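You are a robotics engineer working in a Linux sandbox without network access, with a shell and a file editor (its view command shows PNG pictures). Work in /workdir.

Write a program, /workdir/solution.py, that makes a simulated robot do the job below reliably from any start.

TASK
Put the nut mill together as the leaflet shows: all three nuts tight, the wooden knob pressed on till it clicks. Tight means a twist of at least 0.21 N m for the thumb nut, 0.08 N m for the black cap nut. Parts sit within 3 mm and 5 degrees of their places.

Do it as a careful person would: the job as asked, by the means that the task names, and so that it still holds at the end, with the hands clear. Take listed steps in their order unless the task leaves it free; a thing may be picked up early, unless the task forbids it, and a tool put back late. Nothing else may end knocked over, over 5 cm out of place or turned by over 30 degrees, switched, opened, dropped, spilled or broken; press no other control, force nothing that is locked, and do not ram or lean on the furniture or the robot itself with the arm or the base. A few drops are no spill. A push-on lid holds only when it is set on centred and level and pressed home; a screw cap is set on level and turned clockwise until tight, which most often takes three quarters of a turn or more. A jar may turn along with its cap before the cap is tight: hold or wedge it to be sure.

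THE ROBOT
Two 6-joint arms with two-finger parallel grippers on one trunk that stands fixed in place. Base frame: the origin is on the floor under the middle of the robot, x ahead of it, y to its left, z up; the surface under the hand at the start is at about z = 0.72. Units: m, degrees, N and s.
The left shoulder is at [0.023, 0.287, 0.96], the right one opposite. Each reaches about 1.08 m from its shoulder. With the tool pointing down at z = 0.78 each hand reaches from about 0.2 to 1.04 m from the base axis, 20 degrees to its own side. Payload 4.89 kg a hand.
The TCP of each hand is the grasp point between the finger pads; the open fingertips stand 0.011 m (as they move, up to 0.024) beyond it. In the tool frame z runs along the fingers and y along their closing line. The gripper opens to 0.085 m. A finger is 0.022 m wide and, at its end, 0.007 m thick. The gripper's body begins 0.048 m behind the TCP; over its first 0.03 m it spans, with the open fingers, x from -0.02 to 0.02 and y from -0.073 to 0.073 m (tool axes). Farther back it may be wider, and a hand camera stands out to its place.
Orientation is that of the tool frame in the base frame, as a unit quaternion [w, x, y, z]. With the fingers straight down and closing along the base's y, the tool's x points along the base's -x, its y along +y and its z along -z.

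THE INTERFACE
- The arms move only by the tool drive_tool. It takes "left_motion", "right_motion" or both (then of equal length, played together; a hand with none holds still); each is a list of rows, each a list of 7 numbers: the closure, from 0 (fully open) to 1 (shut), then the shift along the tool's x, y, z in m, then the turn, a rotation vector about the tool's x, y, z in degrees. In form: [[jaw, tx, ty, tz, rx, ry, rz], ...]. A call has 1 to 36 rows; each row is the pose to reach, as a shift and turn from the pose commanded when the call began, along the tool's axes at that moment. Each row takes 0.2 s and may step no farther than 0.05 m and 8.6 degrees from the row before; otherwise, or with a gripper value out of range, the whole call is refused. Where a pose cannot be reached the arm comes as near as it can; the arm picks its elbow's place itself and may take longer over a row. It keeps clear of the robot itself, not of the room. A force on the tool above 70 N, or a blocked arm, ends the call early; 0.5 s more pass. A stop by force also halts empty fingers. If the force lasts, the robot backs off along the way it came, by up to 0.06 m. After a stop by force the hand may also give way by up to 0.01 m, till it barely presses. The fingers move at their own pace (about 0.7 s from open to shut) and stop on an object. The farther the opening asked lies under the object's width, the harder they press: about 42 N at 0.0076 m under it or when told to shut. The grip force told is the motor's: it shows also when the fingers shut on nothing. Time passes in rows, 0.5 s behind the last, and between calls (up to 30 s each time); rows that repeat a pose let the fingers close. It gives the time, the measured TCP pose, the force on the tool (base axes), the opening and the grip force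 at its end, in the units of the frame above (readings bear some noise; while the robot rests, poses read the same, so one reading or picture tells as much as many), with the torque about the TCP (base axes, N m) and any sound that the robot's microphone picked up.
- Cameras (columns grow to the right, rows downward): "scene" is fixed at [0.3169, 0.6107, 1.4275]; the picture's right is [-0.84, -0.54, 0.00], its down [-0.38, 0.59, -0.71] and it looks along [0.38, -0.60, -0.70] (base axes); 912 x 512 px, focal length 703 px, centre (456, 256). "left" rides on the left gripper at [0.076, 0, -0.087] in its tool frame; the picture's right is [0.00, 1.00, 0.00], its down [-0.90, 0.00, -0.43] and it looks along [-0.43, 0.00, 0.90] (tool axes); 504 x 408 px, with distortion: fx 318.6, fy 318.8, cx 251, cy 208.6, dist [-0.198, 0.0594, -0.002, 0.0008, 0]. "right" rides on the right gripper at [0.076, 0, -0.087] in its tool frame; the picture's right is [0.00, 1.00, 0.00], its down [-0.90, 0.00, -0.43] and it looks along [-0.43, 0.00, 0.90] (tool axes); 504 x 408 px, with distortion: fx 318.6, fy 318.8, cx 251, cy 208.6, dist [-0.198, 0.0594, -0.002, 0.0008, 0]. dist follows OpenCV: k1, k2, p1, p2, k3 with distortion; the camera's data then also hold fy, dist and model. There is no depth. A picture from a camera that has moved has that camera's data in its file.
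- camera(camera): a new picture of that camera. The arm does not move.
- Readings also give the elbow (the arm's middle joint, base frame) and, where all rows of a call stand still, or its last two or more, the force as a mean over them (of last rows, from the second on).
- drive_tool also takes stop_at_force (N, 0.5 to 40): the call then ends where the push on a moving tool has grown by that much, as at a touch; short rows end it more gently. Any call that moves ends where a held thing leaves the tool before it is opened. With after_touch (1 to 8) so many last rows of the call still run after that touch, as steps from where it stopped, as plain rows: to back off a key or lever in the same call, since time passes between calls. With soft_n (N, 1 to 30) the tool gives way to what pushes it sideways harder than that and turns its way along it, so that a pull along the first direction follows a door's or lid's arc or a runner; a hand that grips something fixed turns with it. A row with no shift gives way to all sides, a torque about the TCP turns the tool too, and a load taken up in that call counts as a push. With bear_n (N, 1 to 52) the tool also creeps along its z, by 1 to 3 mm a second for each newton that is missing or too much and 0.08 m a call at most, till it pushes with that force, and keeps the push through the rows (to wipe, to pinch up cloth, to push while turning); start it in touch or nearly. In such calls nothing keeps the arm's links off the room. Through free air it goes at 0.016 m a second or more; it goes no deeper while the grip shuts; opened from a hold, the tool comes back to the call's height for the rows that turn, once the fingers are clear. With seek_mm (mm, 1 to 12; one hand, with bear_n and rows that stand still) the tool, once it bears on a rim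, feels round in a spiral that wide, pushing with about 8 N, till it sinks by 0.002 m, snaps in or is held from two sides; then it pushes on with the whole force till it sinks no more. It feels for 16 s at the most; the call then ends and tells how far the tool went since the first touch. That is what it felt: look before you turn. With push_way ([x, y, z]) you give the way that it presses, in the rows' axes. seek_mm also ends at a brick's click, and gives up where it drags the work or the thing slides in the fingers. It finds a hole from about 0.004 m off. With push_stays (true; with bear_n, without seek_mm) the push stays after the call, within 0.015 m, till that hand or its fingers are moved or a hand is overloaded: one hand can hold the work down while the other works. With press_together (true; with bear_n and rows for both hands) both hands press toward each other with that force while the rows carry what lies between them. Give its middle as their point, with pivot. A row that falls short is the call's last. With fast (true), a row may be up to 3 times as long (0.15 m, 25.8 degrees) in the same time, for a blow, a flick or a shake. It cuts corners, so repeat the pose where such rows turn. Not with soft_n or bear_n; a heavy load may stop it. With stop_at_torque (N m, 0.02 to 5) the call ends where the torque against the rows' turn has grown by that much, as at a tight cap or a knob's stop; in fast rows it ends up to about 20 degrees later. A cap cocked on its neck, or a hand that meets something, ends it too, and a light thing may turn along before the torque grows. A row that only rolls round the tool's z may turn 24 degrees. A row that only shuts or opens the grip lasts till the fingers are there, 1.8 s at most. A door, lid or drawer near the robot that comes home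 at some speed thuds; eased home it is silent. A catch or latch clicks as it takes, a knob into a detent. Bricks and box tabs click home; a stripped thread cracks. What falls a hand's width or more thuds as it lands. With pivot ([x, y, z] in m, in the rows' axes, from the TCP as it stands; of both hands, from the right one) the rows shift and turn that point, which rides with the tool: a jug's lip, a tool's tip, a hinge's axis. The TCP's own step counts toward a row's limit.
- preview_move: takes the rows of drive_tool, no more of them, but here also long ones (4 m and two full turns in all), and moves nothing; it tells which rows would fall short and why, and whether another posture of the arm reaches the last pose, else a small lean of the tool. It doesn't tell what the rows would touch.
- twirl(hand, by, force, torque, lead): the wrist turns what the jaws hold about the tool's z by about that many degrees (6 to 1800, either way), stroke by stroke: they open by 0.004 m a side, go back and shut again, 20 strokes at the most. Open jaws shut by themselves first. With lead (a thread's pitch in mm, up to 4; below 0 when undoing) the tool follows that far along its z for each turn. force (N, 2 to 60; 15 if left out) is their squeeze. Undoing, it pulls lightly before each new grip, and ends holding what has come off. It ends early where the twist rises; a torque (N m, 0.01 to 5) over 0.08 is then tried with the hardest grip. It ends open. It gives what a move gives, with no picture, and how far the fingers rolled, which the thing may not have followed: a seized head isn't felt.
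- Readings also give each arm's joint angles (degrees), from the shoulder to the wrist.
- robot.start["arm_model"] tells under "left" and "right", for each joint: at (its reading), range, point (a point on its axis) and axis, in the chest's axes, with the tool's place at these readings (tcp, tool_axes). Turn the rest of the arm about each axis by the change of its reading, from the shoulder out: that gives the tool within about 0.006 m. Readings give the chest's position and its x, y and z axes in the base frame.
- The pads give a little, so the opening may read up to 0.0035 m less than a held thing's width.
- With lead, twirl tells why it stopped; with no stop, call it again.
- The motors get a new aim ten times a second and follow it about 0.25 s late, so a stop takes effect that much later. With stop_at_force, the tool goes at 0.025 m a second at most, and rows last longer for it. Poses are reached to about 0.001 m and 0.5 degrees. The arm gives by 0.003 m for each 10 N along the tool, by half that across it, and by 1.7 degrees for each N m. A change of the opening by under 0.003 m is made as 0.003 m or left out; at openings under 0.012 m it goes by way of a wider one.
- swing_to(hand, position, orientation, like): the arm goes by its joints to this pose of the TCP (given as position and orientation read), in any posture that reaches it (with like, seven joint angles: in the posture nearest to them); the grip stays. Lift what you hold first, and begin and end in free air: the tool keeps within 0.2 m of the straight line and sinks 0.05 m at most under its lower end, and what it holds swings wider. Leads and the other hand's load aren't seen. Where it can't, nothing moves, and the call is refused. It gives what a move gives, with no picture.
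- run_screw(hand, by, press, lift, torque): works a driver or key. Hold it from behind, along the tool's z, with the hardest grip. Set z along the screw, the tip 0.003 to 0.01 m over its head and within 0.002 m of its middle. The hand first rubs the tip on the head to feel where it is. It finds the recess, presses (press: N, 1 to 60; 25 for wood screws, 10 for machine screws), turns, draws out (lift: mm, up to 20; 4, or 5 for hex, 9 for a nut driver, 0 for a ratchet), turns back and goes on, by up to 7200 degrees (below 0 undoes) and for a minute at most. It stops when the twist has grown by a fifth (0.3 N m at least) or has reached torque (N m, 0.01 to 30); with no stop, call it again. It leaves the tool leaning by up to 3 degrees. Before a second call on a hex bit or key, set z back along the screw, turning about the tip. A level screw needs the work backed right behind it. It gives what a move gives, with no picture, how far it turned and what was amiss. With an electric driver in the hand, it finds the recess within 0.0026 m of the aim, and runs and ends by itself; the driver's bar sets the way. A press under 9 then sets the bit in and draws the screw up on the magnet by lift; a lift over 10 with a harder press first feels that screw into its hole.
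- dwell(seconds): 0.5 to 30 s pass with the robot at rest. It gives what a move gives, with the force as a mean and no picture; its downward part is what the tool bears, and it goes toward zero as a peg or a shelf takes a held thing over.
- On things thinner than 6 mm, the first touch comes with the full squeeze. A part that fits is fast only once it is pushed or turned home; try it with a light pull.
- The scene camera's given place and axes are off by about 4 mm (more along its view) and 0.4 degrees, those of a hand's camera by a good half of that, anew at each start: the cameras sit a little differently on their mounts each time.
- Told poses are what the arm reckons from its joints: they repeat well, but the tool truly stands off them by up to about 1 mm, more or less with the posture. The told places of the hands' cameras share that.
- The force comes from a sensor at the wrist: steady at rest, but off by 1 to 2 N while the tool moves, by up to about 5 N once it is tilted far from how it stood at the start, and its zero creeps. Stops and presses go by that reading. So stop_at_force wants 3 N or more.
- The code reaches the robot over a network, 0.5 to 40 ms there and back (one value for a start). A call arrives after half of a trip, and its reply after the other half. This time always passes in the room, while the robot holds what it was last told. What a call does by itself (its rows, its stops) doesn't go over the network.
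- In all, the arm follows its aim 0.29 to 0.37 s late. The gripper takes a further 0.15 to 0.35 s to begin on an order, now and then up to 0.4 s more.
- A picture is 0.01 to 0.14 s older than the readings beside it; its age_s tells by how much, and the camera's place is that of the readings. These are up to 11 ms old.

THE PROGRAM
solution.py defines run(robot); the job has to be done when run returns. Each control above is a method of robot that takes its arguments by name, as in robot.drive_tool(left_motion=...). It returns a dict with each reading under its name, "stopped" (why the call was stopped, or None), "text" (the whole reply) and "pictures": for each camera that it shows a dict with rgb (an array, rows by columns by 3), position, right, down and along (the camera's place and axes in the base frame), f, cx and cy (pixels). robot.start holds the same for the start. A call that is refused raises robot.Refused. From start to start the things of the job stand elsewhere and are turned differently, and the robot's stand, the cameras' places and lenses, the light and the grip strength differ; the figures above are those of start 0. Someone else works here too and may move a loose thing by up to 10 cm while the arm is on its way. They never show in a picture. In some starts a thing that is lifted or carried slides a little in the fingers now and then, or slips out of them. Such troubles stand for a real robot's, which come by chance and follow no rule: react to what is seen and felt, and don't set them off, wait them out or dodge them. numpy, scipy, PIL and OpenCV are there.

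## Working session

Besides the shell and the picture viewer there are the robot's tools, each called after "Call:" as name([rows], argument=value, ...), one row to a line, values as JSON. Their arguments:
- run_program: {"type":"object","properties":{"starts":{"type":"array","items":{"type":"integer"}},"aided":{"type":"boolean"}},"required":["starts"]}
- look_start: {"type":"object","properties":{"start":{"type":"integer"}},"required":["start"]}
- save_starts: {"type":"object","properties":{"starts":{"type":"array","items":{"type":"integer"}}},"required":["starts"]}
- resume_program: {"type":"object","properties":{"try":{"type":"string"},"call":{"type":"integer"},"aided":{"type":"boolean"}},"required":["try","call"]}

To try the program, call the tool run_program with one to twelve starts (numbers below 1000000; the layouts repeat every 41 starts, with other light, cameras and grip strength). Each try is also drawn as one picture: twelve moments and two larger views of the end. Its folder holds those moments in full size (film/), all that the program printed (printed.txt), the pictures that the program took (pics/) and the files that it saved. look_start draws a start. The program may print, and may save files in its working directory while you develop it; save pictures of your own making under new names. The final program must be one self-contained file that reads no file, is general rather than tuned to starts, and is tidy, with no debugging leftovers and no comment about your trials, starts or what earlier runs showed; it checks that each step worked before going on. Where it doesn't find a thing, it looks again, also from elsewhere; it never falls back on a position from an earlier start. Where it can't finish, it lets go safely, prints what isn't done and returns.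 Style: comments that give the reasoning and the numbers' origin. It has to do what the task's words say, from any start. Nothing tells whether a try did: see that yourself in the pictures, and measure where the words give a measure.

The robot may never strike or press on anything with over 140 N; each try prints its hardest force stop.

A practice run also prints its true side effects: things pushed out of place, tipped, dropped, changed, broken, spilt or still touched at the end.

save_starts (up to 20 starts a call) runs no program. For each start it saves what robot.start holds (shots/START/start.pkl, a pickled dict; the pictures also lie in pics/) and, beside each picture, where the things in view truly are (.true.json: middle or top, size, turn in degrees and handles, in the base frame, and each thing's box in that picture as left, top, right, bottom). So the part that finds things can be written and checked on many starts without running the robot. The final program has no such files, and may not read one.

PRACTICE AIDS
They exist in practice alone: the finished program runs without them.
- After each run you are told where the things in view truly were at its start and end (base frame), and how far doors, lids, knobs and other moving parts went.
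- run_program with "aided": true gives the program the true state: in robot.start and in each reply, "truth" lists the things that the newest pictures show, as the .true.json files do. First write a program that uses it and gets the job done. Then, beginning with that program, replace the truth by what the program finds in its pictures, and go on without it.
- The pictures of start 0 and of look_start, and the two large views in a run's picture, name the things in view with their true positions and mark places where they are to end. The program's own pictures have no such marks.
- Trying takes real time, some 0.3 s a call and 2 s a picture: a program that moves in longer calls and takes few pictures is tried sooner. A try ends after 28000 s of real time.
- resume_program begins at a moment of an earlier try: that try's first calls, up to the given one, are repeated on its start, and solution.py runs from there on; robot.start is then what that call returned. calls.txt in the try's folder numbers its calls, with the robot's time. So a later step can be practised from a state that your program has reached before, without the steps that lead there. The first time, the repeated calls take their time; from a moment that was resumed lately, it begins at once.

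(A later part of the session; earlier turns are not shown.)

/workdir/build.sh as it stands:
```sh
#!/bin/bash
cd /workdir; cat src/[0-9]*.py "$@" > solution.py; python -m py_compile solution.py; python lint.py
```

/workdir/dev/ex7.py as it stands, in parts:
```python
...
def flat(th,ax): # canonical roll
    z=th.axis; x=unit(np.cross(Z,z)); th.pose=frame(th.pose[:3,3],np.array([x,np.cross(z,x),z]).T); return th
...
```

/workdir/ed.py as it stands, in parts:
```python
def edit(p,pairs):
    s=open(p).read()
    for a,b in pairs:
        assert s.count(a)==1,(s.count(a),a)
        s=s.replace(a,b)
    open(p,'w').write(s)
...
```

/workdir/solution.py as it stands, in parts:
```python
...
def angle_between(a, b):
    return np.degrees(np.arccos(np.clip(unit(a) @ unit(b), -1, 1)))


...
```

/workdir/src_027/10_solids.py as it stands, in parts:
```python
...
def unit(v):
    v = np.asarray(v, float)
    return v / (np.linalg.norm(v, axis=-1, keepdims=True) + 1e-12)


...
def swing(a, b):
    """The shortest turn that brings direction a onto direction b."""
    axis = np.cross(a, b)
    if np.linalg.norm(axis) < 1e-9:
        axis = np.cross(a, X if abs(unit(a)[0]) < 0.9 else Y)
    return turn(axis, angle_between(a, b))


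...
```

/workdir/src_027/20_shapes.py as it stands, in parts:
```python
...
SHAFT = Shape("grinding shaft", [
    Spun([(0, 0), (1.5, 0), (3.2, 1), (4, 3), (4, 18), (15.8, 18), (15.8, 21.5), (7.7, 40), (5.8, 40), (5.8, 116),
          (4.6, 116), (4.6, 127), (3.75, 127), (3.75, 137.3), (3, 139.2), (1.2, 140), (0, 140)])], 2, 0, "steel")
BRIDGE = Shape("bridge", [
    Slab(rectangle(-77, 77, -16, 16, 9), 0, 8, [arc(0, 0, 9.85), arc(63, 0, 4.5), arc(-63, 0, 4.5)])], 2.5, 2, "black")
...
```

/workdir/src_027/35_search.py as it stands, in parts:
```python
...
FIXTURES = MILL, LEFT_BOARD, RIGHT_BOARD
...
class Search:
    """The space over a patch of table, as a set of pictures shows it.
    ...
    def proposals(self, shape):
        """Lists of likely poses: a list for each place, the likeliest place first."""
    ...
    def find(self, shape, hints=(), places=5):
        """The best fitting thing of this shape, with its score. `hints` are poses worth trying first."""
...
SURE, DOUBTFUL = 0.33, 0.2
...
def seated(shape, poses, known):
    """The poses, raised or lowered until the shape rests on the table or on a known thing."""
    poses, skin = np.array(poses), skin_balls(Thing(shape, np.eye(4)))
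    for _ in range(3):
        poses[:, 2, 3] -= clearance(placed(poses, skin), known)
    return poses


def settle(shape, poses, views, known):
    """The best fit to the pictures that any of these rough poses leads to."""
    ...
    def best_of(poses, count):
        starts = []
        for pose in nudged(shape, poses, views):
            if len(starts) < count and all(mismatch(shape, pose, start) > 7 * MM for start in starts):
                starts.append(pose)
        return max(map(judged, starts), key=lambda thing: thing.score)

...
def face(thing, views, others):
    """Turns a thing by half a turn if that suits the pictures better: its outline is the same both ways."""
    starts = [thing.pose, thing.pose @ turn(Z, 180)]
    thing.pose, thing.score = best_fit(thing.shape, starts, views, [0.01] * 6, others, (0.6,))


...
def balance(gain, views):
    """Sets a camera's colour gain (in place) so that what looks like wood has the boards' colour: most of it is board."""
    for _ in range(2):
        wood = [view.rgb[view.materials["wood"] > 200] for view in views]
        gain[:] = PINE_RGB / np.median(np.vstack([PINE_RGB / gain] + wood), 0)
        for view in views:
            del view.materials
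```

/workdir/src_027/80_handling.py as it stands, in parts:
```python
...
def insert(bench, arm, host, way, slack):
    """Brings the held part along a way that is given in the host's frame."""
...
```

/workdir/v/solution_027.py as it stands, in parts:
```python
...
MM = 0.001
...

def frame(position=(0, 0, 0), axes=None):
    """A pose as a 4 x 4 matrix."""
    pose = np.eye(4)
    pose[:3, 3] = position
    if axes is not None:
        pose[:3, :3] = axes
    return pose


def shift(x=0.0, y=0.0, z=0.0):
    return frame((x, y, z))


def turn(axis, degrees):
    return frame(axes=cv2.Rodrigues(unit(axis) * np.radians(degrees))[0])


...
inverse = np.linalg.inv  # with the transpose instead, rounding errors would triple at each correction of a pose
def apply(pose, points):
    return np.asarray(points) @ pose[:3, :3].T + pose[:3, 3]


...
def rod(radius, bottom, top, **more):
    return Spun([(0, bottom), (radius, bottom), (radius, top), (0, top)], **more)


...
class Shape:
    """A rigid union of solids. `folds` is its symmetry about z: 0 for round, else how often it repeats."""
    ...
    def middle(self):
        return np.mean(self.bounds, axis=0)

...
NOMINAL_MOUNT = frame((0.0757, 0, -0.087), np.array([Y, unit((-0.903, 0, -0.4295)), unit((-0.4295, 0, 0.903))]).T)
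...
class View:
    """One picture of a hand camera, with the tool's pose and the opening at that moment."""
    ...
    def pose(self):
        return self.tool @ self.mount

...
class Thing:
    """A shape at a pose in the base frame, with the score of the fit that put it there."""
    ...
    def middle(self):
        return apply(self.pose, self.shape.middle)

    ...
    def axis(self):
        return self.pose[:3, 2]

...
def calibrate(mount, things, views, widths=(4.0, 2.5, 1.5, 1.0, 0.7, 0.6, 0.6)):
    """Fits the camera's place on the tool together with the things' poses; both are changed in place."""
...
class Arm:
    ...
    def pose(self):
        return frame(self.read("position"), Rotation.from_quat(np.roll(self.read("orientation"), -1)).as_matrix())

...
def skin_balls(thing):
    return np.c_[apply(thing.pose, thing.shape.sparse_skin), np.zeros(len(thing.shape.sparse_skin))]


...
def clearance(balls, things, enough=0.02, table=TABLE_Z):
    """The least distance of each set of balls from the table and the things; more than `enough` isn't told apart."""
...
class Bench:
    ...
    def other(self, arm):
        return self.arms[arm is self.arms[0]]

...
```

View /workdir/v/chk.png

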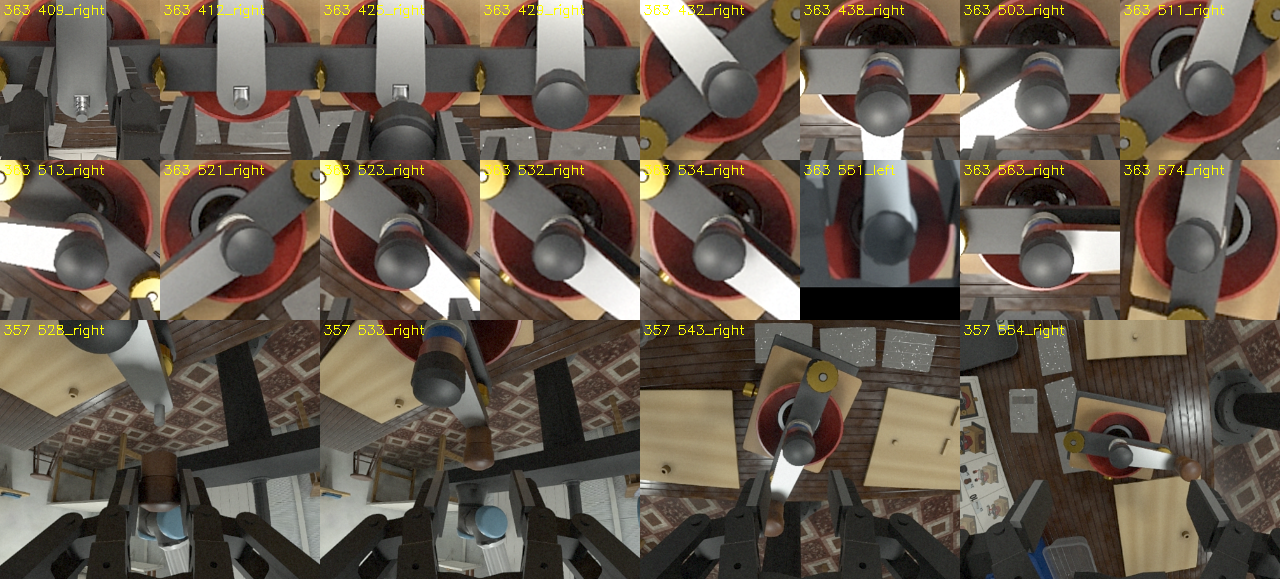

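View /workdir/v/s360.png

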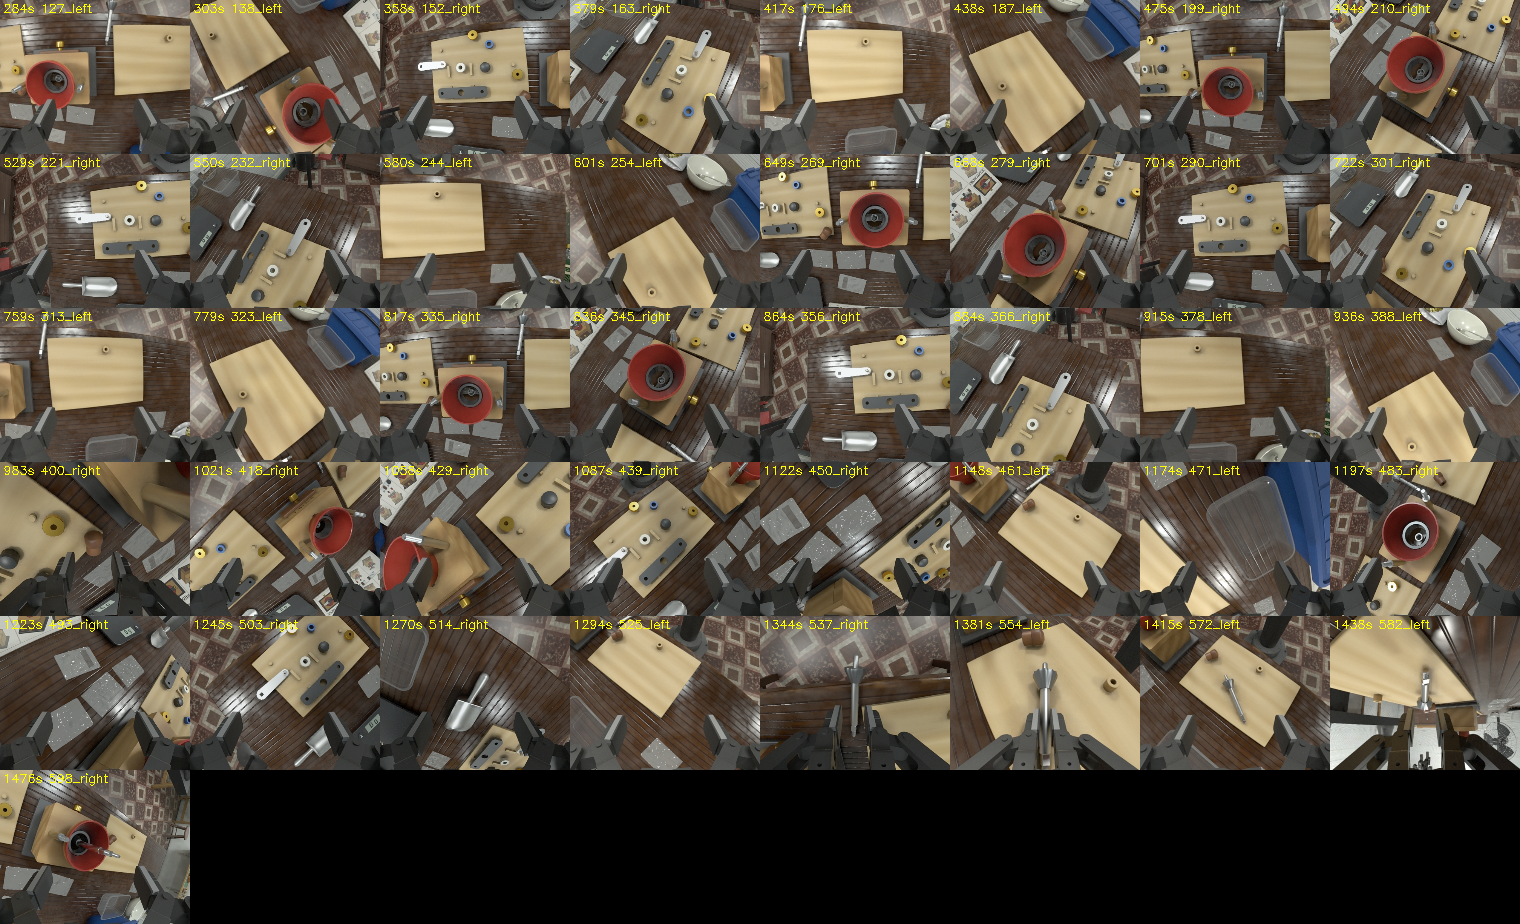

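```bash
cd /workdir; ls -d runs/*_start{32,73,114,155,196,237,278} 2>/dev/null; grep -h "shaft" runs/024_start237/trace.txt | grep -E "found|settle|TROUBLE" | head -12 | cut -c1-150; sed -n 1,200p src/35_search.py
```

```text
runs/023_start196
runs/024_start237
         found grinding shaft score 0.16 [712.5 -52.8 740.1] yaw 177 ERR [126.5 -43.8  14.1] tilt 97/90
         settle grinding shaft [47, 48] score 0.12 [-88.6 -18.7  23.3] ERR [129.3 -43.6  17.2] tilt 99/90
         settle grinding shaft [47, 48] score 0.17 [-89.  -14.1  27.7] ERR [133.9 -43.2  21.6] tilt 88/90
         settle grinding shaft [47, 48] score 0.15 [-41.1 -81.2  27. ] ERR [ 67.8 -92.5  21. ] tilt 97/90
         found grinding shaft score 0.17 [719.9 -52.2 747.6] yaw 123 ERR [133.9 -43.2  21.6] tilt 88/90
         found grinding shaft score 0.17 [714.2 -53.  740.6] yaw -177 ERR [128.2 -44.   14.6] tilt 100/90
         settle grinding shaft [55, 56] score 0.07 [-88.5 -22.2  14.6] ERR [125.8 -43.8   8.5] tilt 101/90
         settle grinding shaft [55, 56] score 0.15 [-91.5   2.6  28.2] ERR [150.5 -40.3  22.1] tilt 103/90
         settle grinding shaft [55, 56] score 0.15 [-90.2 -20.4  21.9] ERR [127.6 -42.1  15.8] tilt 97/90
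         found grinding shaft score 0.15 [713.6 -51.1 741.8] yaw 2 ERR [127.6 -42.1  15.8] tilt 97/90
         found grinding shaft score 0.17 [ 853.4 -102.1  730.9] yaw 76 ERR [267.4 -93.1   4.9] tilt 97/90
         settle grinding shaft [57, 58] score 0.01 [-44.1 124.    1.8] ERR [272.9 -85.1  -4.2] tilt 91/90


# ---------------------------------------------------------------- searching pictures for a shape

VOXEL = 4 * MM
FIXTURES = MILL, LEFT_BOARD, RIGHT_BOARD

# How far a thing's own z may lean as it rests (degrees): on an edge of a board, on its side or on its head.
RESTING_LEANS = {
    MILL: (0,), LEFT_BOARD: (0,), RIGHT_BOARD: (0,), DRAWER: (0, 5), BRIDGE: (0, 7), CRANK: (0, 10, 20, 32),
    RING: (0, 10, 20, 180), HOPPER: (0, 7, 14, 61, 68, 75, 180), SHAFT: (84, 90, 96, 102), COLLAR: range(0, 91, 18)}
BARS = CRANK, BRIDGE  # after a fall these may also stand on a long edge


@functools.cache
def stances(shape):
    """The orientations in which a shape may rest, so close that its ends move by 6 mm from one to the next."""
    step = np.degrees(6 * MM / shape.radius)

    def circle(span, spacing):
        return np.linspace(0, span, max(1, round(span / spacing)), endpoint=False)

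    leaning_ones = [turn(Z, toward) @ turn(Y, lean) @ turn(Z, spin - toward)
                    for lean in RESTING_LEANS.get(shape, range(0, 181, 18))
                    for toward in circle(360 * abs(np.sin(np.radians(lean))), max(step, 10 * bool(shape.folds)))
                    / max(abs(np.sin(np.radians(lean))), 1e-6)
                    for spin in (circle(360 / shape.folds, step) if shape.folds else (toward,))]
    on_edge = [turn(Z, yaw) @ turn(Y, pitch) @ turn(X, roll) for roll in (90, -90) for pitch in (-8, 0, 8)
               for yaw in circle(360 / shape.folds, step)] if shape in BARS else []
    return np.array(leaning_ones + on_edge)


@functools.cache
def stencils(shape):
    """For each stance, in voxels from the foot of the shape's middle: points in the shape, and points round it."""
    faces, colours = shape.faces
    faces = faces[colours == shape.colour]
    if shape is MILL:  # from above, its top plate with the bore is what tells it from a board
        faces = faces[faces[:, 2] > 0.083]
    inner = thinned(faces[:, :3] - 1.5 * MM * faces[:, 3:], shape.radius / 5)
    outer = faces[:, :3] + 7 * MM * faces[:, 3:]
    bare = shape.distance(outer) > 6 * MM
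    outer, normals, result = outer[bare], faces[bare, 3:], []
    for stance in stances(shape):
        middle = apply(stance, shape.middle)
        foot = np.r_[middle[:2], np.min(shape.skin @ stance[2, :3])]
        inside, beside = apply(stance, inner) - foot, apply(stance, outer[abs(normals @ stance[2, :3]) < 0.5]) - foot
        inside, beside = (points[points[:, 2] > 0] for points in (inside, beside))
        result.append([np.floor(points[np.linspace(0, len(points) - 1, count).astype(int)] / VOXEL
                                + (0.5, 0.5, 0)).astype(np.int8) for points, count in ((inside, 48), (beside, 32))]
                      + [middle[2] - foot[2]])
    return [np.array(column) for column in zip(*result)]


NUDGES = np.array(list(itertools.product(*[(-3.6, -1.8, 0, 1.8, 3.6)] * 3))) * MM


def nudged(shape, poses, views):
    """Each pose, shifted by the few mm that lay most of its outline on edges; the best come first."""
    totals = np.zeros((len(poses), len(NUDGES)))
    for view in views:
        outlines = []
        for pose in poses:
            columns = shape.contour(apply(inverse(pose), view.pose[:3, 3]), 4)
            points, tangents, weights = (column[::1 + len(column) // 90] for column in columns)
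            outlines.append((*view.pixels(apply(pose, np.array([points, points + MM * tangents]))), weights))
        spread = np.vstack([outline[0] for outline in outlines])
        low = np.clip(spread.min(0).astype(int) - 16, 0, view.size - 8)
        high = np.clip(spread.max(0).astype(int) + 16, low + 8, view.size)
        maps = view.outline_maps(shape, low, high)
        moves = view.pixels(apply(poses[0], shape.middle) + NUDGES)
        moves -= moves[len(NUDGES) // 2] + low
        for total, (pixels, ahead, weights) in zip(totals, outlines):
            ways = np.round(np.arctan2(*((pixels - ahead) * (1, -1)).T) * 8 / np.pi).astype(int) % 16
            column, row = (np.clip((pixels[:, k] + moves[:, k, None] + 0.5).astype(int), 0, high[k] - low[k] - 1) for k in (0, 1))
            weights = weights * sample(view.unblocked, pixels)
            total += maps[ways, row, column] @ weights / (weights.sum() + 15)
    return [frame(NUDGES[np.argmax(totals[k])]) @ poses[k] for k in np.argsort(-totals.max(1))]


def colour_match(thing, views, others=()):
    """The share of the thing's visible surface that has the colour it should have."""
    likely = [np.zeros(1)]
    for view in views:
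        eye = view.pose[:3, 3]
        points, colours = thing.shape.surface(apply(inverse(thing.pose), eye))
        points = apply(thing.pose, points[colours == thing.shape.colour])
        pixels = view.pixels(points)
        shown = (sample(view.unblocked, pixels) > 0.99) & in_sight(points, eye, others)
        likely.append(sample(view.materials[thing.shape.colour], pixels[shown]) / 255)
    return float(np.mean(np.concatenate(likely)))


class Search:
    """The space over a patch of table, as a set of pictures shows it.

    A point inside a thing has its colour in every picture. That proposes places; the edges decide among them."""

    def __init__(self, views, low, high, known):
        self.views, self.known = views, list(known)
        self.margin = 48  # voxels round the patch: room for the largest stencil
        self.corner = np.r_[low, TABLE_Z + VOXEL / 2] - (self.margin * VOXEL, self.margin * VOXEL, 0)
        self.cells = np.ceil(np.subtract(high, low) / VOXEL).astype(int)
        grid = np.meshgrid(*(np.arange(count + 2 * self.margin) for count in self.cells), 0, indexing="ij")
        self.floor = self.corner + np.stack(grid, -1)[:, :, 0] * VOXEL
        tall = [thing for thing in known if thing.shape is MILL]
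        coarse = self.floor[::2, ::2] + 15 * MM * Z
        self.open = [cv2.resize(in_sight(coarse.reshape(-1, 3), view.pose[:3, 3], tall).reshape(coarse.shape[:2])
                                .astype(np.float32), self.floor.shape[1::-1]) for view in views]
        self.layer = functools.cache(self.layer)

    def layer(self, level):
        """For each material, the mean over the pictures of how likely it is at each voxel of one height."""
        points = self.floor + level * VOXEL * Z
        sums, count = dict.fromkeys(self.views[0].materials, 0.0), 0.5
        for view, unhidden in zip(self.views, self.open):
            pixels = view.pixels(points).astype(np.float32)
            seen = unhidden * cv2.remap(view.unblocked, pixels, None, cv2.INTER_NEAREST)
            count = count + seen
            for name in sums:
                sums[name] = sums[name] + seen * cv2.remap(view.materials[name], pixels, None, cv2.INTER_LINEAR)
        return {name: (value / count).astype(np.uint8) for name, value in sums.items()}

    def proposals(self, shape):
        """Lists of likely poses: a list for each place, the likeliest place first."""
        inside, beside, heights = stencils(shape)
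        lifts = 1 if shape in FIXTURES else 5  # a part may rest on a board and its fixtures
        levels = max(inside[..., 2].max(), beside[..., 2].max()) + lifts
        volume = np.stack([self.layer(level)[shape.colour] for level in range(levels)], -1).astype(np.int16)
        for thing in self.known:
            if shape.colour in thing.shape.colours or thing.shape.colour in ("black", "white", "steel"):
                near = np.argwhere(np.linalg.norm(self.floor[..., :2] - thing.middle[:2], axis=2) < thing.shape.radius + VOXEL)
                spots = np.c_[np.repeat(near, levels, 0), np.tile(np.arange(levels), len(near))]
                volume[tuple(spots[thing.distance(self.corner + spots * VOXEL) < 4 * MM].T)] = 0
        volume = np.ascontiguousarray(volume.transpose(2, 0, 1))

        def scores(index, x0, y0, width, depth):
            total = np.zeros((lifts, width, depth), np.int16)
            for points, add in ((inside[index], np.add), (beside[index], np.subtract)):
                for x, y, z in (points + np.array((x0 + self.margin, y0 + self.margin, 0))).tolist():
                    add(total, volume[z:z + lifts, x:x + width, y:y + depth], out=total)
            return total

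        some = range(0, len(inside), 1 + len(inside) // 500)
        best = functools.reduce(np.maximum, (scores(index, 0, 0, *self.cells).max(0) for index in some))
        while best.max() > 0:
            peak = np.array(np.unravel_index(np.argmax(best), best.shape))
            reach = max(2, round(0.3 * shape.radius / VOXEL))
            x0, y0 = np.clip(peak - reach, 0, self.cells - 2 * reach - 1)
            local = np.array([scores(index, x0, y0, 2 * reach + 1, 2 * reach + 1) for index in range(len(inside))])
            order = np.argsort(-local.max((1, 2, 3)))[:200 if shape.radius < 0.025 else 60]
            lift, x, y = np.unravel_index(local[order].reshape(len(order), -1).argmax(1), local.shape[1:])
            middles = self.floor[x0 + x + self.margin, y0 + y + self.margin] + np.outer((lift - 0.5) * VOXEL + heights[order], Z)
            if shape.radius < 0.025:  # the colours tell where a small part is, but not which way up
                middles[:] = middles[:20].mean(0)
            yield [frame(middle) @ stance @ frame(-shape.middle) for middle, stance in zip(middles, stances(shape)[order])]
            cv2.circle(best, peak[::-1].tolist(), round(max(min(shape.radius, 0.025), shape.radius / 3) / VOXEL), 0, -1)

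    def find(self, shape, hints=(), places=5):
        """The best fitting thing of this shape, with its score. `hints` are poses worth trying first."""
        found = Thing(shape, np.eye(4))
        for poses in itertools.chain(([hint] for hint in hints), itertools.islice(self.proposals(shape), places)):
            thing = settle(shape, poses, self.views, self.known)
            taken = any(np.linalg.norm(other.middle - thing.middle) < 20 * MM for other in self.known if other.shape is shape)
            if thing.score > found.score and not taken:
                found = thing
            if found.score > (DOUBTFUL if shape.radius > 0.06 and shape is not MILL else SURE):
                break
        return found


SURE, DOUBTFUL = 0.33, 0.2


def rests(thing, known):
    """1 if the thing touches the table or another thing, toward 0 the more it would float or sink into them."""
    if thing.shape in FIXTURES:
        return 1.0
    gap = clearance(skin_balls(thing), known)
    return 1 / (1 + (max(0.0, abs(gap) - 2 * MM) / (2.5 * MM)) ** 2)


def seated(shape, poses, known):
    """The poses, raised or lowered until the shape rests on the table or on a known thing."""
    poses, skin = np.array(poses), skin_balls(Thing(shape, np.eye(4)))
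    for _ in range(3):
        poses[:, 2, 3] -= clearance(placed(poses, skin), known)
    return poses


def settle(shape, poses, views, known):
    """The best fit to the pictures that any of these rough poses leads to."""
    tall = [thing for thing in known if thing.shape.bounds[1][2] > 0.03]

    def judged(start, slack=(5, 5, 5, 15, 15, 15), widths=(2.5, 1.5, 0.9, 0.6)):
        pose, edges = fit(shape, start, views, slack, tall, widths)
        thing = Thing(shape, pose)
        thing.score = edges * rests(thing, known) * min(1.0, 0.4 + colour_match(thing, views, tall))
        thing.score *= 0.85 if thing.axis[2] < -0.7 and shape is not COLLAR else 1.0  # few parts stand on their heads
        return thing
```

```bash
cd /workdir; sed -n 200,222p src/35_search.py; grep -h "shaft" runs/024_start237/trace.txt | grep -E "found|settle|TROUBLE|PLAN|fit |load" | sed 's/  */ /g' | awk '!/ERR \[-?[0-9][0-9][0-9]/' | tail -22 | cut -c1-150; ls runs/024_start237 runs/023_start196; grep -n "class View" -A32 src/30_vision.py | head -50
```

```text
        return thing

    def best_of(poses, count):
        starts = []
        for pose in nudged(shape, poses, views):
            if len(starts) < count and all(mismatch(shape, pose, start) > 7 * MM for start in starts):
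                starts.append(pose)
        return max(map(judged, starts), key=lambda thing: thing.score)

    best = best_of(poses, 4)
    if best.score < SURE and len(poses) > 1:  # the colours tell a place better than its height
        best = max(best, best_of(seated(shape, poses, known), 3), key=lambda thing: thing.score)
    if shape is CRANK:  # its bar looks much the same after any half turn about its middle
        flips = [best.pose @ about((shape.middle[0], 0, 6 * MM), turn(axis, 180)) for axis in (X, Y, Z)]
        best = max(best, *map(judged, flips), key=lambda thing: thing.score)
    # A last round, close about the winner, gets out of a near miss.
    rock = np.degrees(3 * MM / shape.radius)
    rocked = [about(best.middle, screw(np.r_[0, 0, 0, np.radians(rock) * np.array(way)])) @ best.pose
              for way in itertools.product((-1.5, 0, 1.5), repeat=3)]
    best = max(best, best_of(rocked, 2), key=lambda thing: thing.score)
    # Most things stand flat. Where that fits the pictures about as well, it is the better guess.
    up = np.sign(best.axis[2]) * Z
    if angle_between(best.axis, up) < 20:
 found grinding shaft score 0.20 [914.4 216.4 741.9] yaw 100 
 settle grinding shaft [77, 78] score 0.15 [-40.6 -81.1 23.6] ERR [ 68. -93. 17.6] tilt 107/90
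 found grinding shaft score 0.15 [ 654. -102. 743.6] yaw 84 ERR [ 68. -93. 17.6] tilt 107/90
 found grinding shaft score 0.20 [586.6 -7.3 729.9] yaw 89 ERR [0.6 1.7 3.9] tilt 92/90
 settle grinding shaft [85, 86] score 0.04 [-134.8 -147.2 6.4] ERR [-0.2 -0.2 0.2] tilt 90/90
 settle grinding shaft [85, 86] score 0.23 [-135.3 -152.1 10.7] ERR [-5.1 0.2 4.5] tilt 98/90
 found grinding shaft score 0.23 [580.9 -8.8 730.5] yaw 135 ERR [-5.1 0.2 4.5] tilt 98/90
 found grinding shaft score 0.20 [ 891.1 -178.2 737.8] yaw -81 ERR [ 305.1 -169.2 11.8] tilt 84/90
 settle grinding shaft [87, 88] score 0.11 [ 39. 155.7 20.8] ERR [ 306.3 -167.5 15. ] tilt 85/90
 settle grinding shaft [87, 88] score 0.12 [ 92.3 165.6 9.5] ERR [ 317.4 -220.7 3.7] tilt 98/90
 settle grinding shaft [87, 88] score 0.09 [ 0.1 165. 7.8] ERR [ 314.8 -128.6 1.9] tilt 97/90
 found grinding shaft score 0.12 [ 903.4 -229.7 729.7] yaw 97 ERR [ 317.4 -220.7 3.7] tilt 98/90
 PLAN grinding shaft left cost 1.9/0.8 width 12 lean 8 -> 6 grip [-15.5 0. 54. ]
 fit grinding shaft pick [89] score 0.28 moved [ 0.5 -0.3 0. ] 0.0d ERR [-4.6 -0. 4.5] tilt 98/90
 load grinding shaft 90 score 0.16 moved [-0.7 0.4 -0.4] ERR [-1.8 0.3 3.8] tilt 97/87
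 settle grinding shaft [91, 92] score 0.16 [-214.7 4.7 29.4] ERR [-3.9 -6.1 10.2] tilt 104/96
 settle grinding shaft [91, 92] score 0.39 [-220.8 8.4 18.6] ERR [-0.3 0.1 -0.6] tilt 97/96
 found grinding shaft score 0.39 [739.7 80.1 738.4] yaw -151 ERR [-0.3 0.1 -0.6] tilt 97/96
 PLAN grinding shaft left cost 3.3/1.7 width 12 lean 52 -> 45 grip [-17.3 0. 88.8]
 fit grinding shaft pick [93] score 0.41 moved [ 0.1 0.1 -0. ] 0.0d ERR [-0.2 0.2 -0.6] tilt 97/96
 load grinding shaft 94 score 0.40 moved [ 0.2 -0.1 0.3] ERR [-0.3 -0.1 -0.7] tilt 96/96
 reload grinding shaft 95 score 0.29/0.31 moved [-0. 0.1 -0. ] 0.4d ERR [ 0.4 -0.3 0. ] tilt 0/0
runs/023_start196:
calls.txt
film.png
printed.txt
solution.py
trace.txt
views.pkl

runs/024_start237:
calls.txt
film.png
printed.txt
solution.py
trace.txt
35:class View:
36-    """One picture of a hand camera, with the tool's pose and the opening at that moment."""
37-
38-    def __init__(self, picture, tool, mount, gain, gap):
39-        self.rgb = np.asarray(picture["rgb"], np.uint8)
40-        # The camera's told axes have one more digit than the tool's, so they give the tool's orientation.
41-        axes = Rotation.from_matrix(np.array([picture["right"], picture["down"], picture["along"]]).T).as_matrix()
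42-        self.tool = frame(tool[:3, 3], axes @ NOMINAL_MOUNT[:3, :3].T)
43-        self.mount, self.gain, self.gap = mount, gain, gap
44-        self.focal = np.array([picture["f"], picture.get("fy", picture["f"])])
45-        self.centre = np.array([picture["cx"], picture["cy"]])
46-        self.lens = np.asarray(picture.get("dist", np.zeros(5)), float)
47-        self.size = np.array(self.rgb.shape[1::-1])
48-
49-    @property
50-    def pose(self):
51-        return self.tool @ self.mount
52-
53-    def project(self, points):
54-        """Pixels of points that are given in the camera's frame; those far out of view land off the picture."""
55-        depth = np.maximum(points[..., 2], 0.005)
56-        x, y = points[..., 0] / depth, points[..., 1] / depth
57-        r2 = np.minimum(x * x + y * y, 2.0)
58-        k1, k2, p1, p2, k3 = self.lens
59-        radial = 1 + r2 * (k1 + r2 * (k2 + r2 * k3))
60-        return np.stack([x * radial + 2 * p1 * x * y + p2 * (r2 + 2 * x * x),
61-                         y * radial + p1 * (r2 + 2 * y * y) + 2 * p2 * x * y], -1) * self.focal + self.centre
62-
63-    def pixels(self, points):
64-        return self.project(apply(inverse(self.pose), points))
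65-
66-    @functools.cached_property
67-    def unblocked(self):
```

```bash
cd /workdir
python - <<'E'
from ed import edit
edit('src/20_shapes.py',[('''BRIDGE = Shape("bridge", [''','''STEM = Shape("shaft's stem", [rod(5.8, 40, 116)])
BRIDGE = Shape("bridge", [''')])
edit('src/35_search.py',[('''def rests(thing, known):''','''def may_overhang(thing, known):
    """Whether this is the shaft with its cone toward the robot and in front of the boards, which are 0.21 m deep.
    There the cone may hang over the table's edge, while the stem lies flat."""
    front = min(other.middle[0] for other in known if other.shape in FIXTURES) - 0.105
    return thing.shape is SHAFT and thing.axis[0] > 0.5 and thing.pose[0, 3] < front


def rests(thing, known):'''),
('''    gap = clearance(skin_balls(thing), known)
    return 1 / (1 + (max(0.0, abs(gap) - 2 * MM) / (2.5 * MM)) ** 2)''',
'''    bearing = [thing, Thing(STEM, thing.pose)] if may_overhang(thing, known) else [thing]
    gap = min(abs(clearance(skin_balls(each), known)) for each in bearing)
    return 1 / (1 + (max(0.0, gap - 2 * MM) / (2.5 * MM)) ** 2)'''),
('''        best = max(best, best_of(seated(shape, poses, known), 3), key=lambda thing: thing.score)
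''','''        best = max(best, best_of(seated(shape, poses, known), 3), key=lambda thing: thing.score)
    at_edge = [pose for pose in poses if may_overhang(Thing(shape, pose), known)]
    if best.score < SURE and at_edge:
        best = max(best, best_of(seated(STEM, at_edge, known), 3), key=lambda thing: thing.score)
''')])
E
cat src/[0-9]*.py > v/solution_new.py; grep -n "settle(\|rests(\|Search(" v/solution_new.py | cut -c1-170
cat > t89.py <<'E'
import sys, glob, json, importlib.util, numpy as np, cv2, time
spec=importlib.util.spec_from_file_location('S',sys.argv[1]); S=importlib.util.module_from_spec(spec); spec.loader.exec_module(S)
T={360:((.736,-.141,-89),(.586,-.009,.726)),357:((.733,-.075,160),(.542,.082,.731)),337:((.681,-.122,-90),(.602,.089,.734)),
   329:((.747,-.035,-90),(.598,.302,.735)),331:((.875,-.133,-90),(.765,.002,.735)),348:((.636,-.087,-92),(.556,.216,.739)),
   328:((.709,-.085,-91),(.635,.287,.735)),363:((.825,-.033,-90),(.733,.267,.739))}
def load(f,mount,gain):
    j=json.load(open(f)); j['rgb']=cv2.imread(f[:-5]+'.png')[...,::-1]
    cam=S.frame(j['position'],S.Rotation.from_matrix(np.array([j['right'],j['down'],j['along']]).T).as_matrix())
    return S.View(j,cam@S.inverse(S.NOMINAL_MOUNT),mount,gain,S.FULL_GAP)
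for s in map(int,sys.argv[2:]):
    (mx,my,yaw),truth=T[s]; d=glob.glob(f'runs/02[78]_start{s}')[0]; t0=time.time()
    fs=sorted(glob.glob(d+'/pics/*_left.json'), key=lambda f:int(f.split('/')[-1].split('_')[0])); fs=[f for f in fs if '/000_' not in f]
    mount,gain=S.NOMINAL_MOUNT.copy(),np.ones(3)
    vs=[load(f,mount,gain) for f in fs[:8]]; close,views=vs[:2],vs[2:]
    mill=S.Thing(S.MILL,S.shift(mx,my,.72)@S.turn(S.Z,yaw)); centre=mill.middle[:2]+(-0.01,0.28)
    S.balance(gain,views)
    board=S.Search(views,centre-.12,centre+.12,[mill]).find(S.LEFT_BOARD)
    S.calibrate(mount,[board,mill],views+close); S.face(board,views,[mill])
    se=S.Search(views,board.middle[:2]-(.2,.22),board.middle[:2]+(.17,.22),[mill,board])
    for p in (S.HOPPER,S.DRAWER,S.RING,S.SHAFT):
        f=se.find(p,[board.pose@S.SOCKET] if p is S.SHAFT else []); se.known.append(f)
    print(s,'board',round(board.score,2),'shaft',round(f.score,2),np.round((f.middle-truth)*1e3,1),np.round(f.axis,2),round(time.time()-t0),flush=True)
    if s==360 and 'new' in sys.argv[1]:
        se.known.pop()
        import itertools
        for poses in itertools.islice(se.proposals(S.SHAFT),10):
            th=S.settle(S.SHAFT,poses,views,se.known); print('  place',np.round(S.apply(poses[0],S.SHAFT.middle),3),round(th.score,2),np.round((th.middle-truth)*1e3,1),flush=True)
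E
(python t89.py v/solution_027.py 360 357 337 > v/a.log 2>&1 &) ; python t89.py v/solution_new.py 360 357 337; cat v/a.log
```

```text
867:            thing = settle(shape, poses, self.views, self.known)
886:def rests(thing, known):
903:def settle(shape, poses, views, known):
910:        thing.score = edges * rests(thing, known) * min(1.0, 0.4 + colour_match(thing, views, tall))
1564:            search = Search([view], (x - 0.23, y - 0.23), (x + 0.23, y + 0.23), [])
1608:        board = Search(views, centre - 0.12, centre + 0.12, [self.mill]).find(shape)
1617:        search = Search(views, board.middle[:2] - (0.2, 0.22), board.middle[:2] + (0.17, 0.22), [self.mill, board])
1626:        found = settle(shape, [guess.pose], views, known)
1628:            turned = settle(shape, frame(middle) @ stances(shape) @ frame(-shape.middle), views, known)
1631:            nearby = Search(views, middle[:2] - 0.06, middle[:2] + 0.06, known).find(shape, places=2)
1642:        search = Search(views, (x - 0.21, y - 0.21), (x + 0.21, y + 0.21), self.besides(part, *moved))
360 board 0.61 shaft 0.37 [1.  1.4 0.1] [ 0.99 -0.15 -0.02] 14
  place [ 0.591 -0.006  0.736] 0.37 [1.  1.4 0.1]
  place [ 0.719 -0.05   0.748] 0.16 [127.8 -41.7  13.4]
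  place [ 0.543 -0.042  0.741] 0.13 [-70.5 -15.6  11. ]
  place [0.503 0.01  0.736] 0.13 [-79.4  13.6  16.3]
  place [ 0.751 -0.046  0.747] 0.09 [152.1 -41.3   7.2]
  place [ 0.687 -0.046  0.743] 0.1 [124.6 -36.4  14.8]
  place [ 0.499 -0.006  0.736] 0.07 [-77.7  -0.9   1.4]
  place [ 0.639 -0.022  0.748] 0.19 [39.2 -3.7 -0.4]
  place [ 0.839 -0.046  0.74 ] 0.12 [250.1 -39.4  11.2]
  place [ 0.839 -0.046  0.74 ] 0.12 [250.1 -39.4  11.2]
357 board 0.68 shaft 0.39 [1.5 1.5 0.5] [-0.17  0.98 -0.11] 13
337 board 0.65 shaft 0.36 [0.3 1.1 0.2] [-0.98 -0.1  -0.19] 14
360 board 0.61 shaft 0.16 [127.8 -41.7  13.4] [ 0.99  0.05 -0.11] 21
357 board 0.68 shaft 0.39 [1.5 1.5 0.5] [-0.17  0.98 -0.11] 13
337 board 0.65 shaft 0.36 [0.3 1.1 0.2] [-0.98 -0.1  -0.19] 13
```

```bash
cd /workdir; python - <<'E'
from ed import edit
edit('src/35_search.py',[('''    front = min(other.middle[0] for other in known if other.shape in FIXTURES) - 0.105
    return thing.shape is SHAFT and thing.axis[0] > 0.5 and thing.pose[0, 3] < front
''','''    return (thing.shape is SHAFT and thing.axis[0] > 0.5
            and all(thing.pose[0, 3] < other.middle[0] - 0.105 for other in known if other.shape in FIXTURES))
''')])
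E
./build.sh; cp solution.py v/solution_new.py
cat >> t89.py <<'E'
    if s==360:
        fr=sorted(glob.glob(d+'/pics/*_right.json'), key=lambda f:int(f.split('/')[-1].split('_')[0])); fr=[f for f in fr if '/000_' not in f]
        m2,g2=S.NOMINAL_MOUNT.copy(),np.ones(3); v=load(fr[0],m2,g2); S.balance(g2,[v])
        m=S.Search([v],(.53,-.31),(.99,.15),[]).find(S.MILL,[]); print('mill',round(m.score,2),np.round(m.middle,3))
        rv=[load(x,m2,g2) for x in fr[1:9]]; S.balance(g2,rv[2:]); c=mill.middle[:2]+(-.01,-.28)
        rb=S.Search(rv[2:],c-.12,c+.12,[mill]).find(S.RIGHT_BOARD); S.calibrate(m2,[rb,mill],rv)
        al=sorted(glob.glob(d+'/pics/*.json'), key=lambda f:int(f.split('/')[-1].split('_')[0]))
        near=[]
        for x in al:
            j=json.load(open(x)); w=np.array(truth)-j['position']
            if np.linalg.norm(w)<0.3 and S.angle_between(w,j['along'])<6: near.append(x)
        print([x.split('/')[-1] for x in near])
        for a,b in zip(near[::2],near[1::2]):
            vv=[load(x,*((m2,g2) if 'right' in x else (mount,gain))) for x in (a,b)]
            th=S.settle(S.SHAFT,[f.pose],vv,[mill,board,rb]); print('close',round(th.score,2),np.round((th.middle-truth)*1e3,1),np.round(th.axis,2))
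E
sed -i "s/if s==360 and 'new' in sys.argv\[1\]:/if False:/" t89.py
(timeout 170 python mock.py 32 v > v/m32.log 2>&1 &) ; python t89.py v/solution_new.py 360 329; sleep 20; grep -i "shaft\|TROUBLE\|Not done\|together\|sim " v/m32.log | cut -c1-160 | head -20
```

```text
dups []
unused []
unused methods []
long []
360 board 0.61 shaft 0.37 [1.  1.4 0.1] [ 0.99 -0.15 -0.02] 17
mill 0.62 [ 0.734 -0.142  0.805]
['467_left.json', '469_left.json', '537_right.json']
close 0.4 [0.5 0.9 0.7] [ 0.99 -0.12  0.  ]
329 board 0.64 shaft 0.4 [-0.6  0.2 -0.3] [ 0.49 -0.87 -0.01] 15
```

```bash
cd /workdir; head -c 600 v/m32.log; pgrep -af mock; sed -n 1,40p mock.py | cut -c1-170
```

```text
6903 timeout 170 python mock.py 32 v
"""Kinematic stand-in for the robot: catches Python bugs and planning failures. Vision is stubbed."""
import glob,pickle,sys,time,traceback,resource
exec(''.join(open(f).read() for f in sorted(glob.glob('/workdir/src/[0-9]*.py'))))
np.set_printoptions(precision=3,suppress=True,linewidth=160)
SH=dict(mill=MILL,lboard=LEFT_BOARD,rboard=RIGHT_BOARD,drawer=DRAWER,ring=RING,hopper=HOPPER,shaft=SHAFT,bridge=BRIDGE,nut=NUT,bush=BUSH,collar=COLLAR,crank=CRANK,cap=CAP
VERBOSE=False
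class Refused(Exception): pass
class Robot:
    Refused=Refused
    def __init__(s,start):
        F=pickle.load(open('/workdir/v/%s%d.pkl'%('found' if 40<start<1000 else 'layout',start),'rb')); s.W={}
        for h in F.values():
            for k,p in h.items():
                if k.rstrip('2') in SH: s.W[k]=Thing(SH[k.rstrip('2')],p.copy(),.5)
        s.mill=s.W['mill']; s.t=0; s.calls=0; s.pics=0
        s.pose={'left':frame((.65,.12,1.005))@DOWN,'right':frame((.65,-.38,1.02))@DOWN}; s.gap={'left':FULL_GAP,'right':FULL_GAP}
        s.hold={'left':None,'right':None}; s.M={'left':0,'right':0}; s.spin={}; s.heard=None; s.clicked=False
        s.start=s.reply(None)
    def reply(s,stopped):
        r={'stopped':stopped,'t':s.t}
        for h in s.pose:
            r[h+'_position']=s.pose[h][:3,3].copy(); r[h+'_orientation']=np.roll(Rotation.from_matrix(s.pose[h][:3,:3]).as_quat(),1)
            r[h+'_finger_gap']=s.gap[h]; r[h+'_contact_force']=[0,0,0]; r[h+'_moment']=[0,0,s.M[h]]
        if s.heard: r['heard']=s.heard; s.heard=None
        return r
    def camera(s,camera):
        s.pics+=1; s.t+=.1; c=s.pose[camera]@NOMINAL_MOUNT
        return {'pictures':{camera:dict(rgb=np.zeros((408,504,3),np.uint8),right=c[:3,0],down=c[:3,1],along=c[:3,2],f=318.,cx=251,cy=208)}}
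    def local(s,th): return inverse(s.mill.pose)@th.pose
    def jaws(s,h,want):
        if want>s.gap[h]:
            s.gap[h]=want
            if s.hold[h]:
                n=s.hold[h][0]; s.hold[h]=None; s.M[h]=0; th=s.W[n]; p=s.local(th)[:3,3]/MM
                if VERBOSE: print('   let go',n,p,'axis',th.axis)
                if n=='drawer' and abs(p[0])<2: th.pose=s.mill.pose@shift(0,min(p[1],-5.5)*MM,.01)
                for m,z in dict(ring=80,hopper=91.5,shaft=61,bridge=146,bush=146.5,collar=164,crank=176).items():
                    if n==m and np.hypot(*p[:2])<2:
                        if th.axis[2]<0: th.pose=th.pose@about(th.shape.middle,turn(Y,180))
                        th.pose[2,3]=s.mill.pose[2,3]+z*MM
```

```bash
cd /workdir; while pgrep -f "mock.py 32" >/dev/null; do sleep 2; done; grep -i "shaft\|TROUBLE\|Not done\|together\|sim " v/m32.log | cut -c1-160 | head -20; python - <<'E'
import pickle,numpy as np
F=pickle.load(open('v/layout32.pkl','rb'))
for h in F.values():
    if 'shaft' in h: print(np.round(h['shaft'],3))
E
```

```text
== find the parts sim 80 cpu 3.5
== drawer sim 61 cpu 6.1
== grinding ring sim 36 cpu 4.8
== hopper sim 34 cpu 4.2
   holds shaft 11.6 right lean 33
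   let go shaft [-0.019 -0.024 59.001] axis [ 0. -0.  1.]
   touches shaft -0.1 mount/let_go/back_off
== grinding shaft sim 36 cpu 8.1
== bridge sim 37 cpu 3.0
== first thumb nut sim 128 cpu 4.2
== second thumb nut sim 157 cpu 5.8
== bush sim 45 cpu 3.0
== collar sim 30 cpu 2.0
   touches shaft -0.1 fit_crank/mount/square_shaft/set_jaws
   touches shaft -0.1 fit_crank/mount/square_shaft
== crank sim 46 cpu 4.1
== cap nut sim 158 cpu 5.6
== crank turned for the knob sim 31 cpu 0.7
== knob sim 93 cpu 13.8
== shaft centred sim 21 cpu 0.3
[[ 0.03  -0.865  0.5    0.551]
 [ 0.017 -0.5   -0.866  0.052]
 [ 0.999  0.035  0.     0.735]
 [ 0.     0.     0.     1.   ]]
```

```bash
cd /workdir; tail -3 v/m32.log | cut -c1-150; python - <<'E'
import pickle,numpy as np,sys
sys.path.insert(0,'v'); import solution_new as S
for n,(dz,az) in enumerate([(0,0),(.7,0),(-.6,.02),(.3,-.02)]):
    F=pickle.load(open('v/layout32.pkl','rb'))
    for h in F.values():
        if 'shaft' in h:
            R=S.swing(S.Z,S.unit((.99,-.12,az)))
            h['shaft']=S.frame((.586,-.009,.7258+dz*1e-3))@R@S.frame(-S.SHAFT.middle)
    pickle.dump(F,open(f'v/layout{2000+n}.pkl','wb'))
E
for p in "2000 2001" "2002 2003"; do (for n in $p; do timeout 100 python -u mock.py $n v > v/m$n.log 2>&1; done) & done; wait
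for n in 2000 2001 2002 2003; do echo "# $n"; grep -i "holds shaft\|let go shaft\|grinding shaft\|TROUBLE\|Not done\|together\|Traceback\|table" v/m$n.log | cut -c1-130 | head -9; done
```

```text
== crank as in the leaflet sim 3 cpu 0.1
The nut mill is put together.
sim 1000 cpu 69 calls 410 pics 114 rss 154 ['105964', '48732', '0']
# 2000
   holds shaft 11.5 right lean 0
   let go shaft [-177.551  -42.212   22.806] axis [ 0.436  0.894 -0.105]
  set aside grinding shaft True 10.9s
   holds shaft 11.5 left lean 51
   let go shaft [-0.002 -0.001 58.999] axis [0. 0. 1.]
== grinding shaft sim 66 cpu 17.5
The nut mill is put together.
# 2001
   holds shaft 11.5 right lean 0
   let go shaft [-177.551  -42.212   22.806] axis [ 0.436  0.894 -0.105]
  set aside grinding shaft True 14.5s
   holds shaft 11.5 left lean 51
   let go shaft [-0.002 -0.002 59.   ] axis [0. 0. 1.]
== grinding shaft sim 66 cpu 23.7
# 2002
   holds shaft 11.5 right lean 1
   let go shaft [-177.551  -42.213   22.806] axis [ 0.436  0.894 -0.105]
  set aside grinding shaft True 12.0s
   holds shaft 11.5 left lean 51
   let go shaft [-0.002 -0.001 58.999] axis [ 0. -0.  1.]
== grinding shaft sim 66 cpu 19.4
The nut mill is put together.
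# 2003
   holds shaft 11.5 right lean 1
   let go shaft [-177.551  -42.213   22.806] axis [ 0.436  0.894 -0.105]
  set aside grinding shaft True 14.1s
   holds shaft 11.5 left lean 51
   let go shaft [-0.002 -0.001 59.   ] axis [0. 0. 1.]
== grinding shaft sim 66 cpu 22.8
```

```bash
cd /workdir; ./build.sh; cmp solution.py v/solution_new.py && echo same; diff v/solution_027.py solution.py; rm -rf src_029; cp -r src src_029; pgrep -af mock
```

```text
dups []
unused []
unused methods []
long []
same
401a402
> STEM = Shape("shaft's stem", [rod(5.8, 40, 116)])
877a879,885
> def may_overhang(thing, known):
>     """Whether this is the shaft with its cone toward the robot and in front of the boards, which are 0.21 m deep.
>     There the cone may hang over the table's edge, while the stem lies flat."""
>     return (thing.shape is SHAFT and thing.axis[0] > 0.5
>             and all(thing.pose[0, 3] < other.middle[0] - 0.105 for other in known if other.shape in FIXTURES))
> 
> 
882,883c890,892
<     gap = clearance(skin_balls(thing), known)
<     return 1 / (1 + (max(0.0, abs(gap) - 2 * MM) / (2.5 * MM)) ** 2)
---
>     bearing = [thing, Thing(STEM, thing.pose)] if may_overhang(thing, known) else [thing]
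>     gap = min(abs(clearance(skin_balls(each), known)) for each in bearing)
>     return 1 / (1 + (max(0.0, gap - 2 * MM) / (2.5 * MM)) ** 2)
914a924,926
>     at_edge = [pose for pose in poses if may_overhang(Thing(shape, pose), known)]
>     if best.score < SURE and at_edge:
>         best = max(best, best_of(seated(STEM, at_edge, known), 3), key=lambda thing: thing.score)
```

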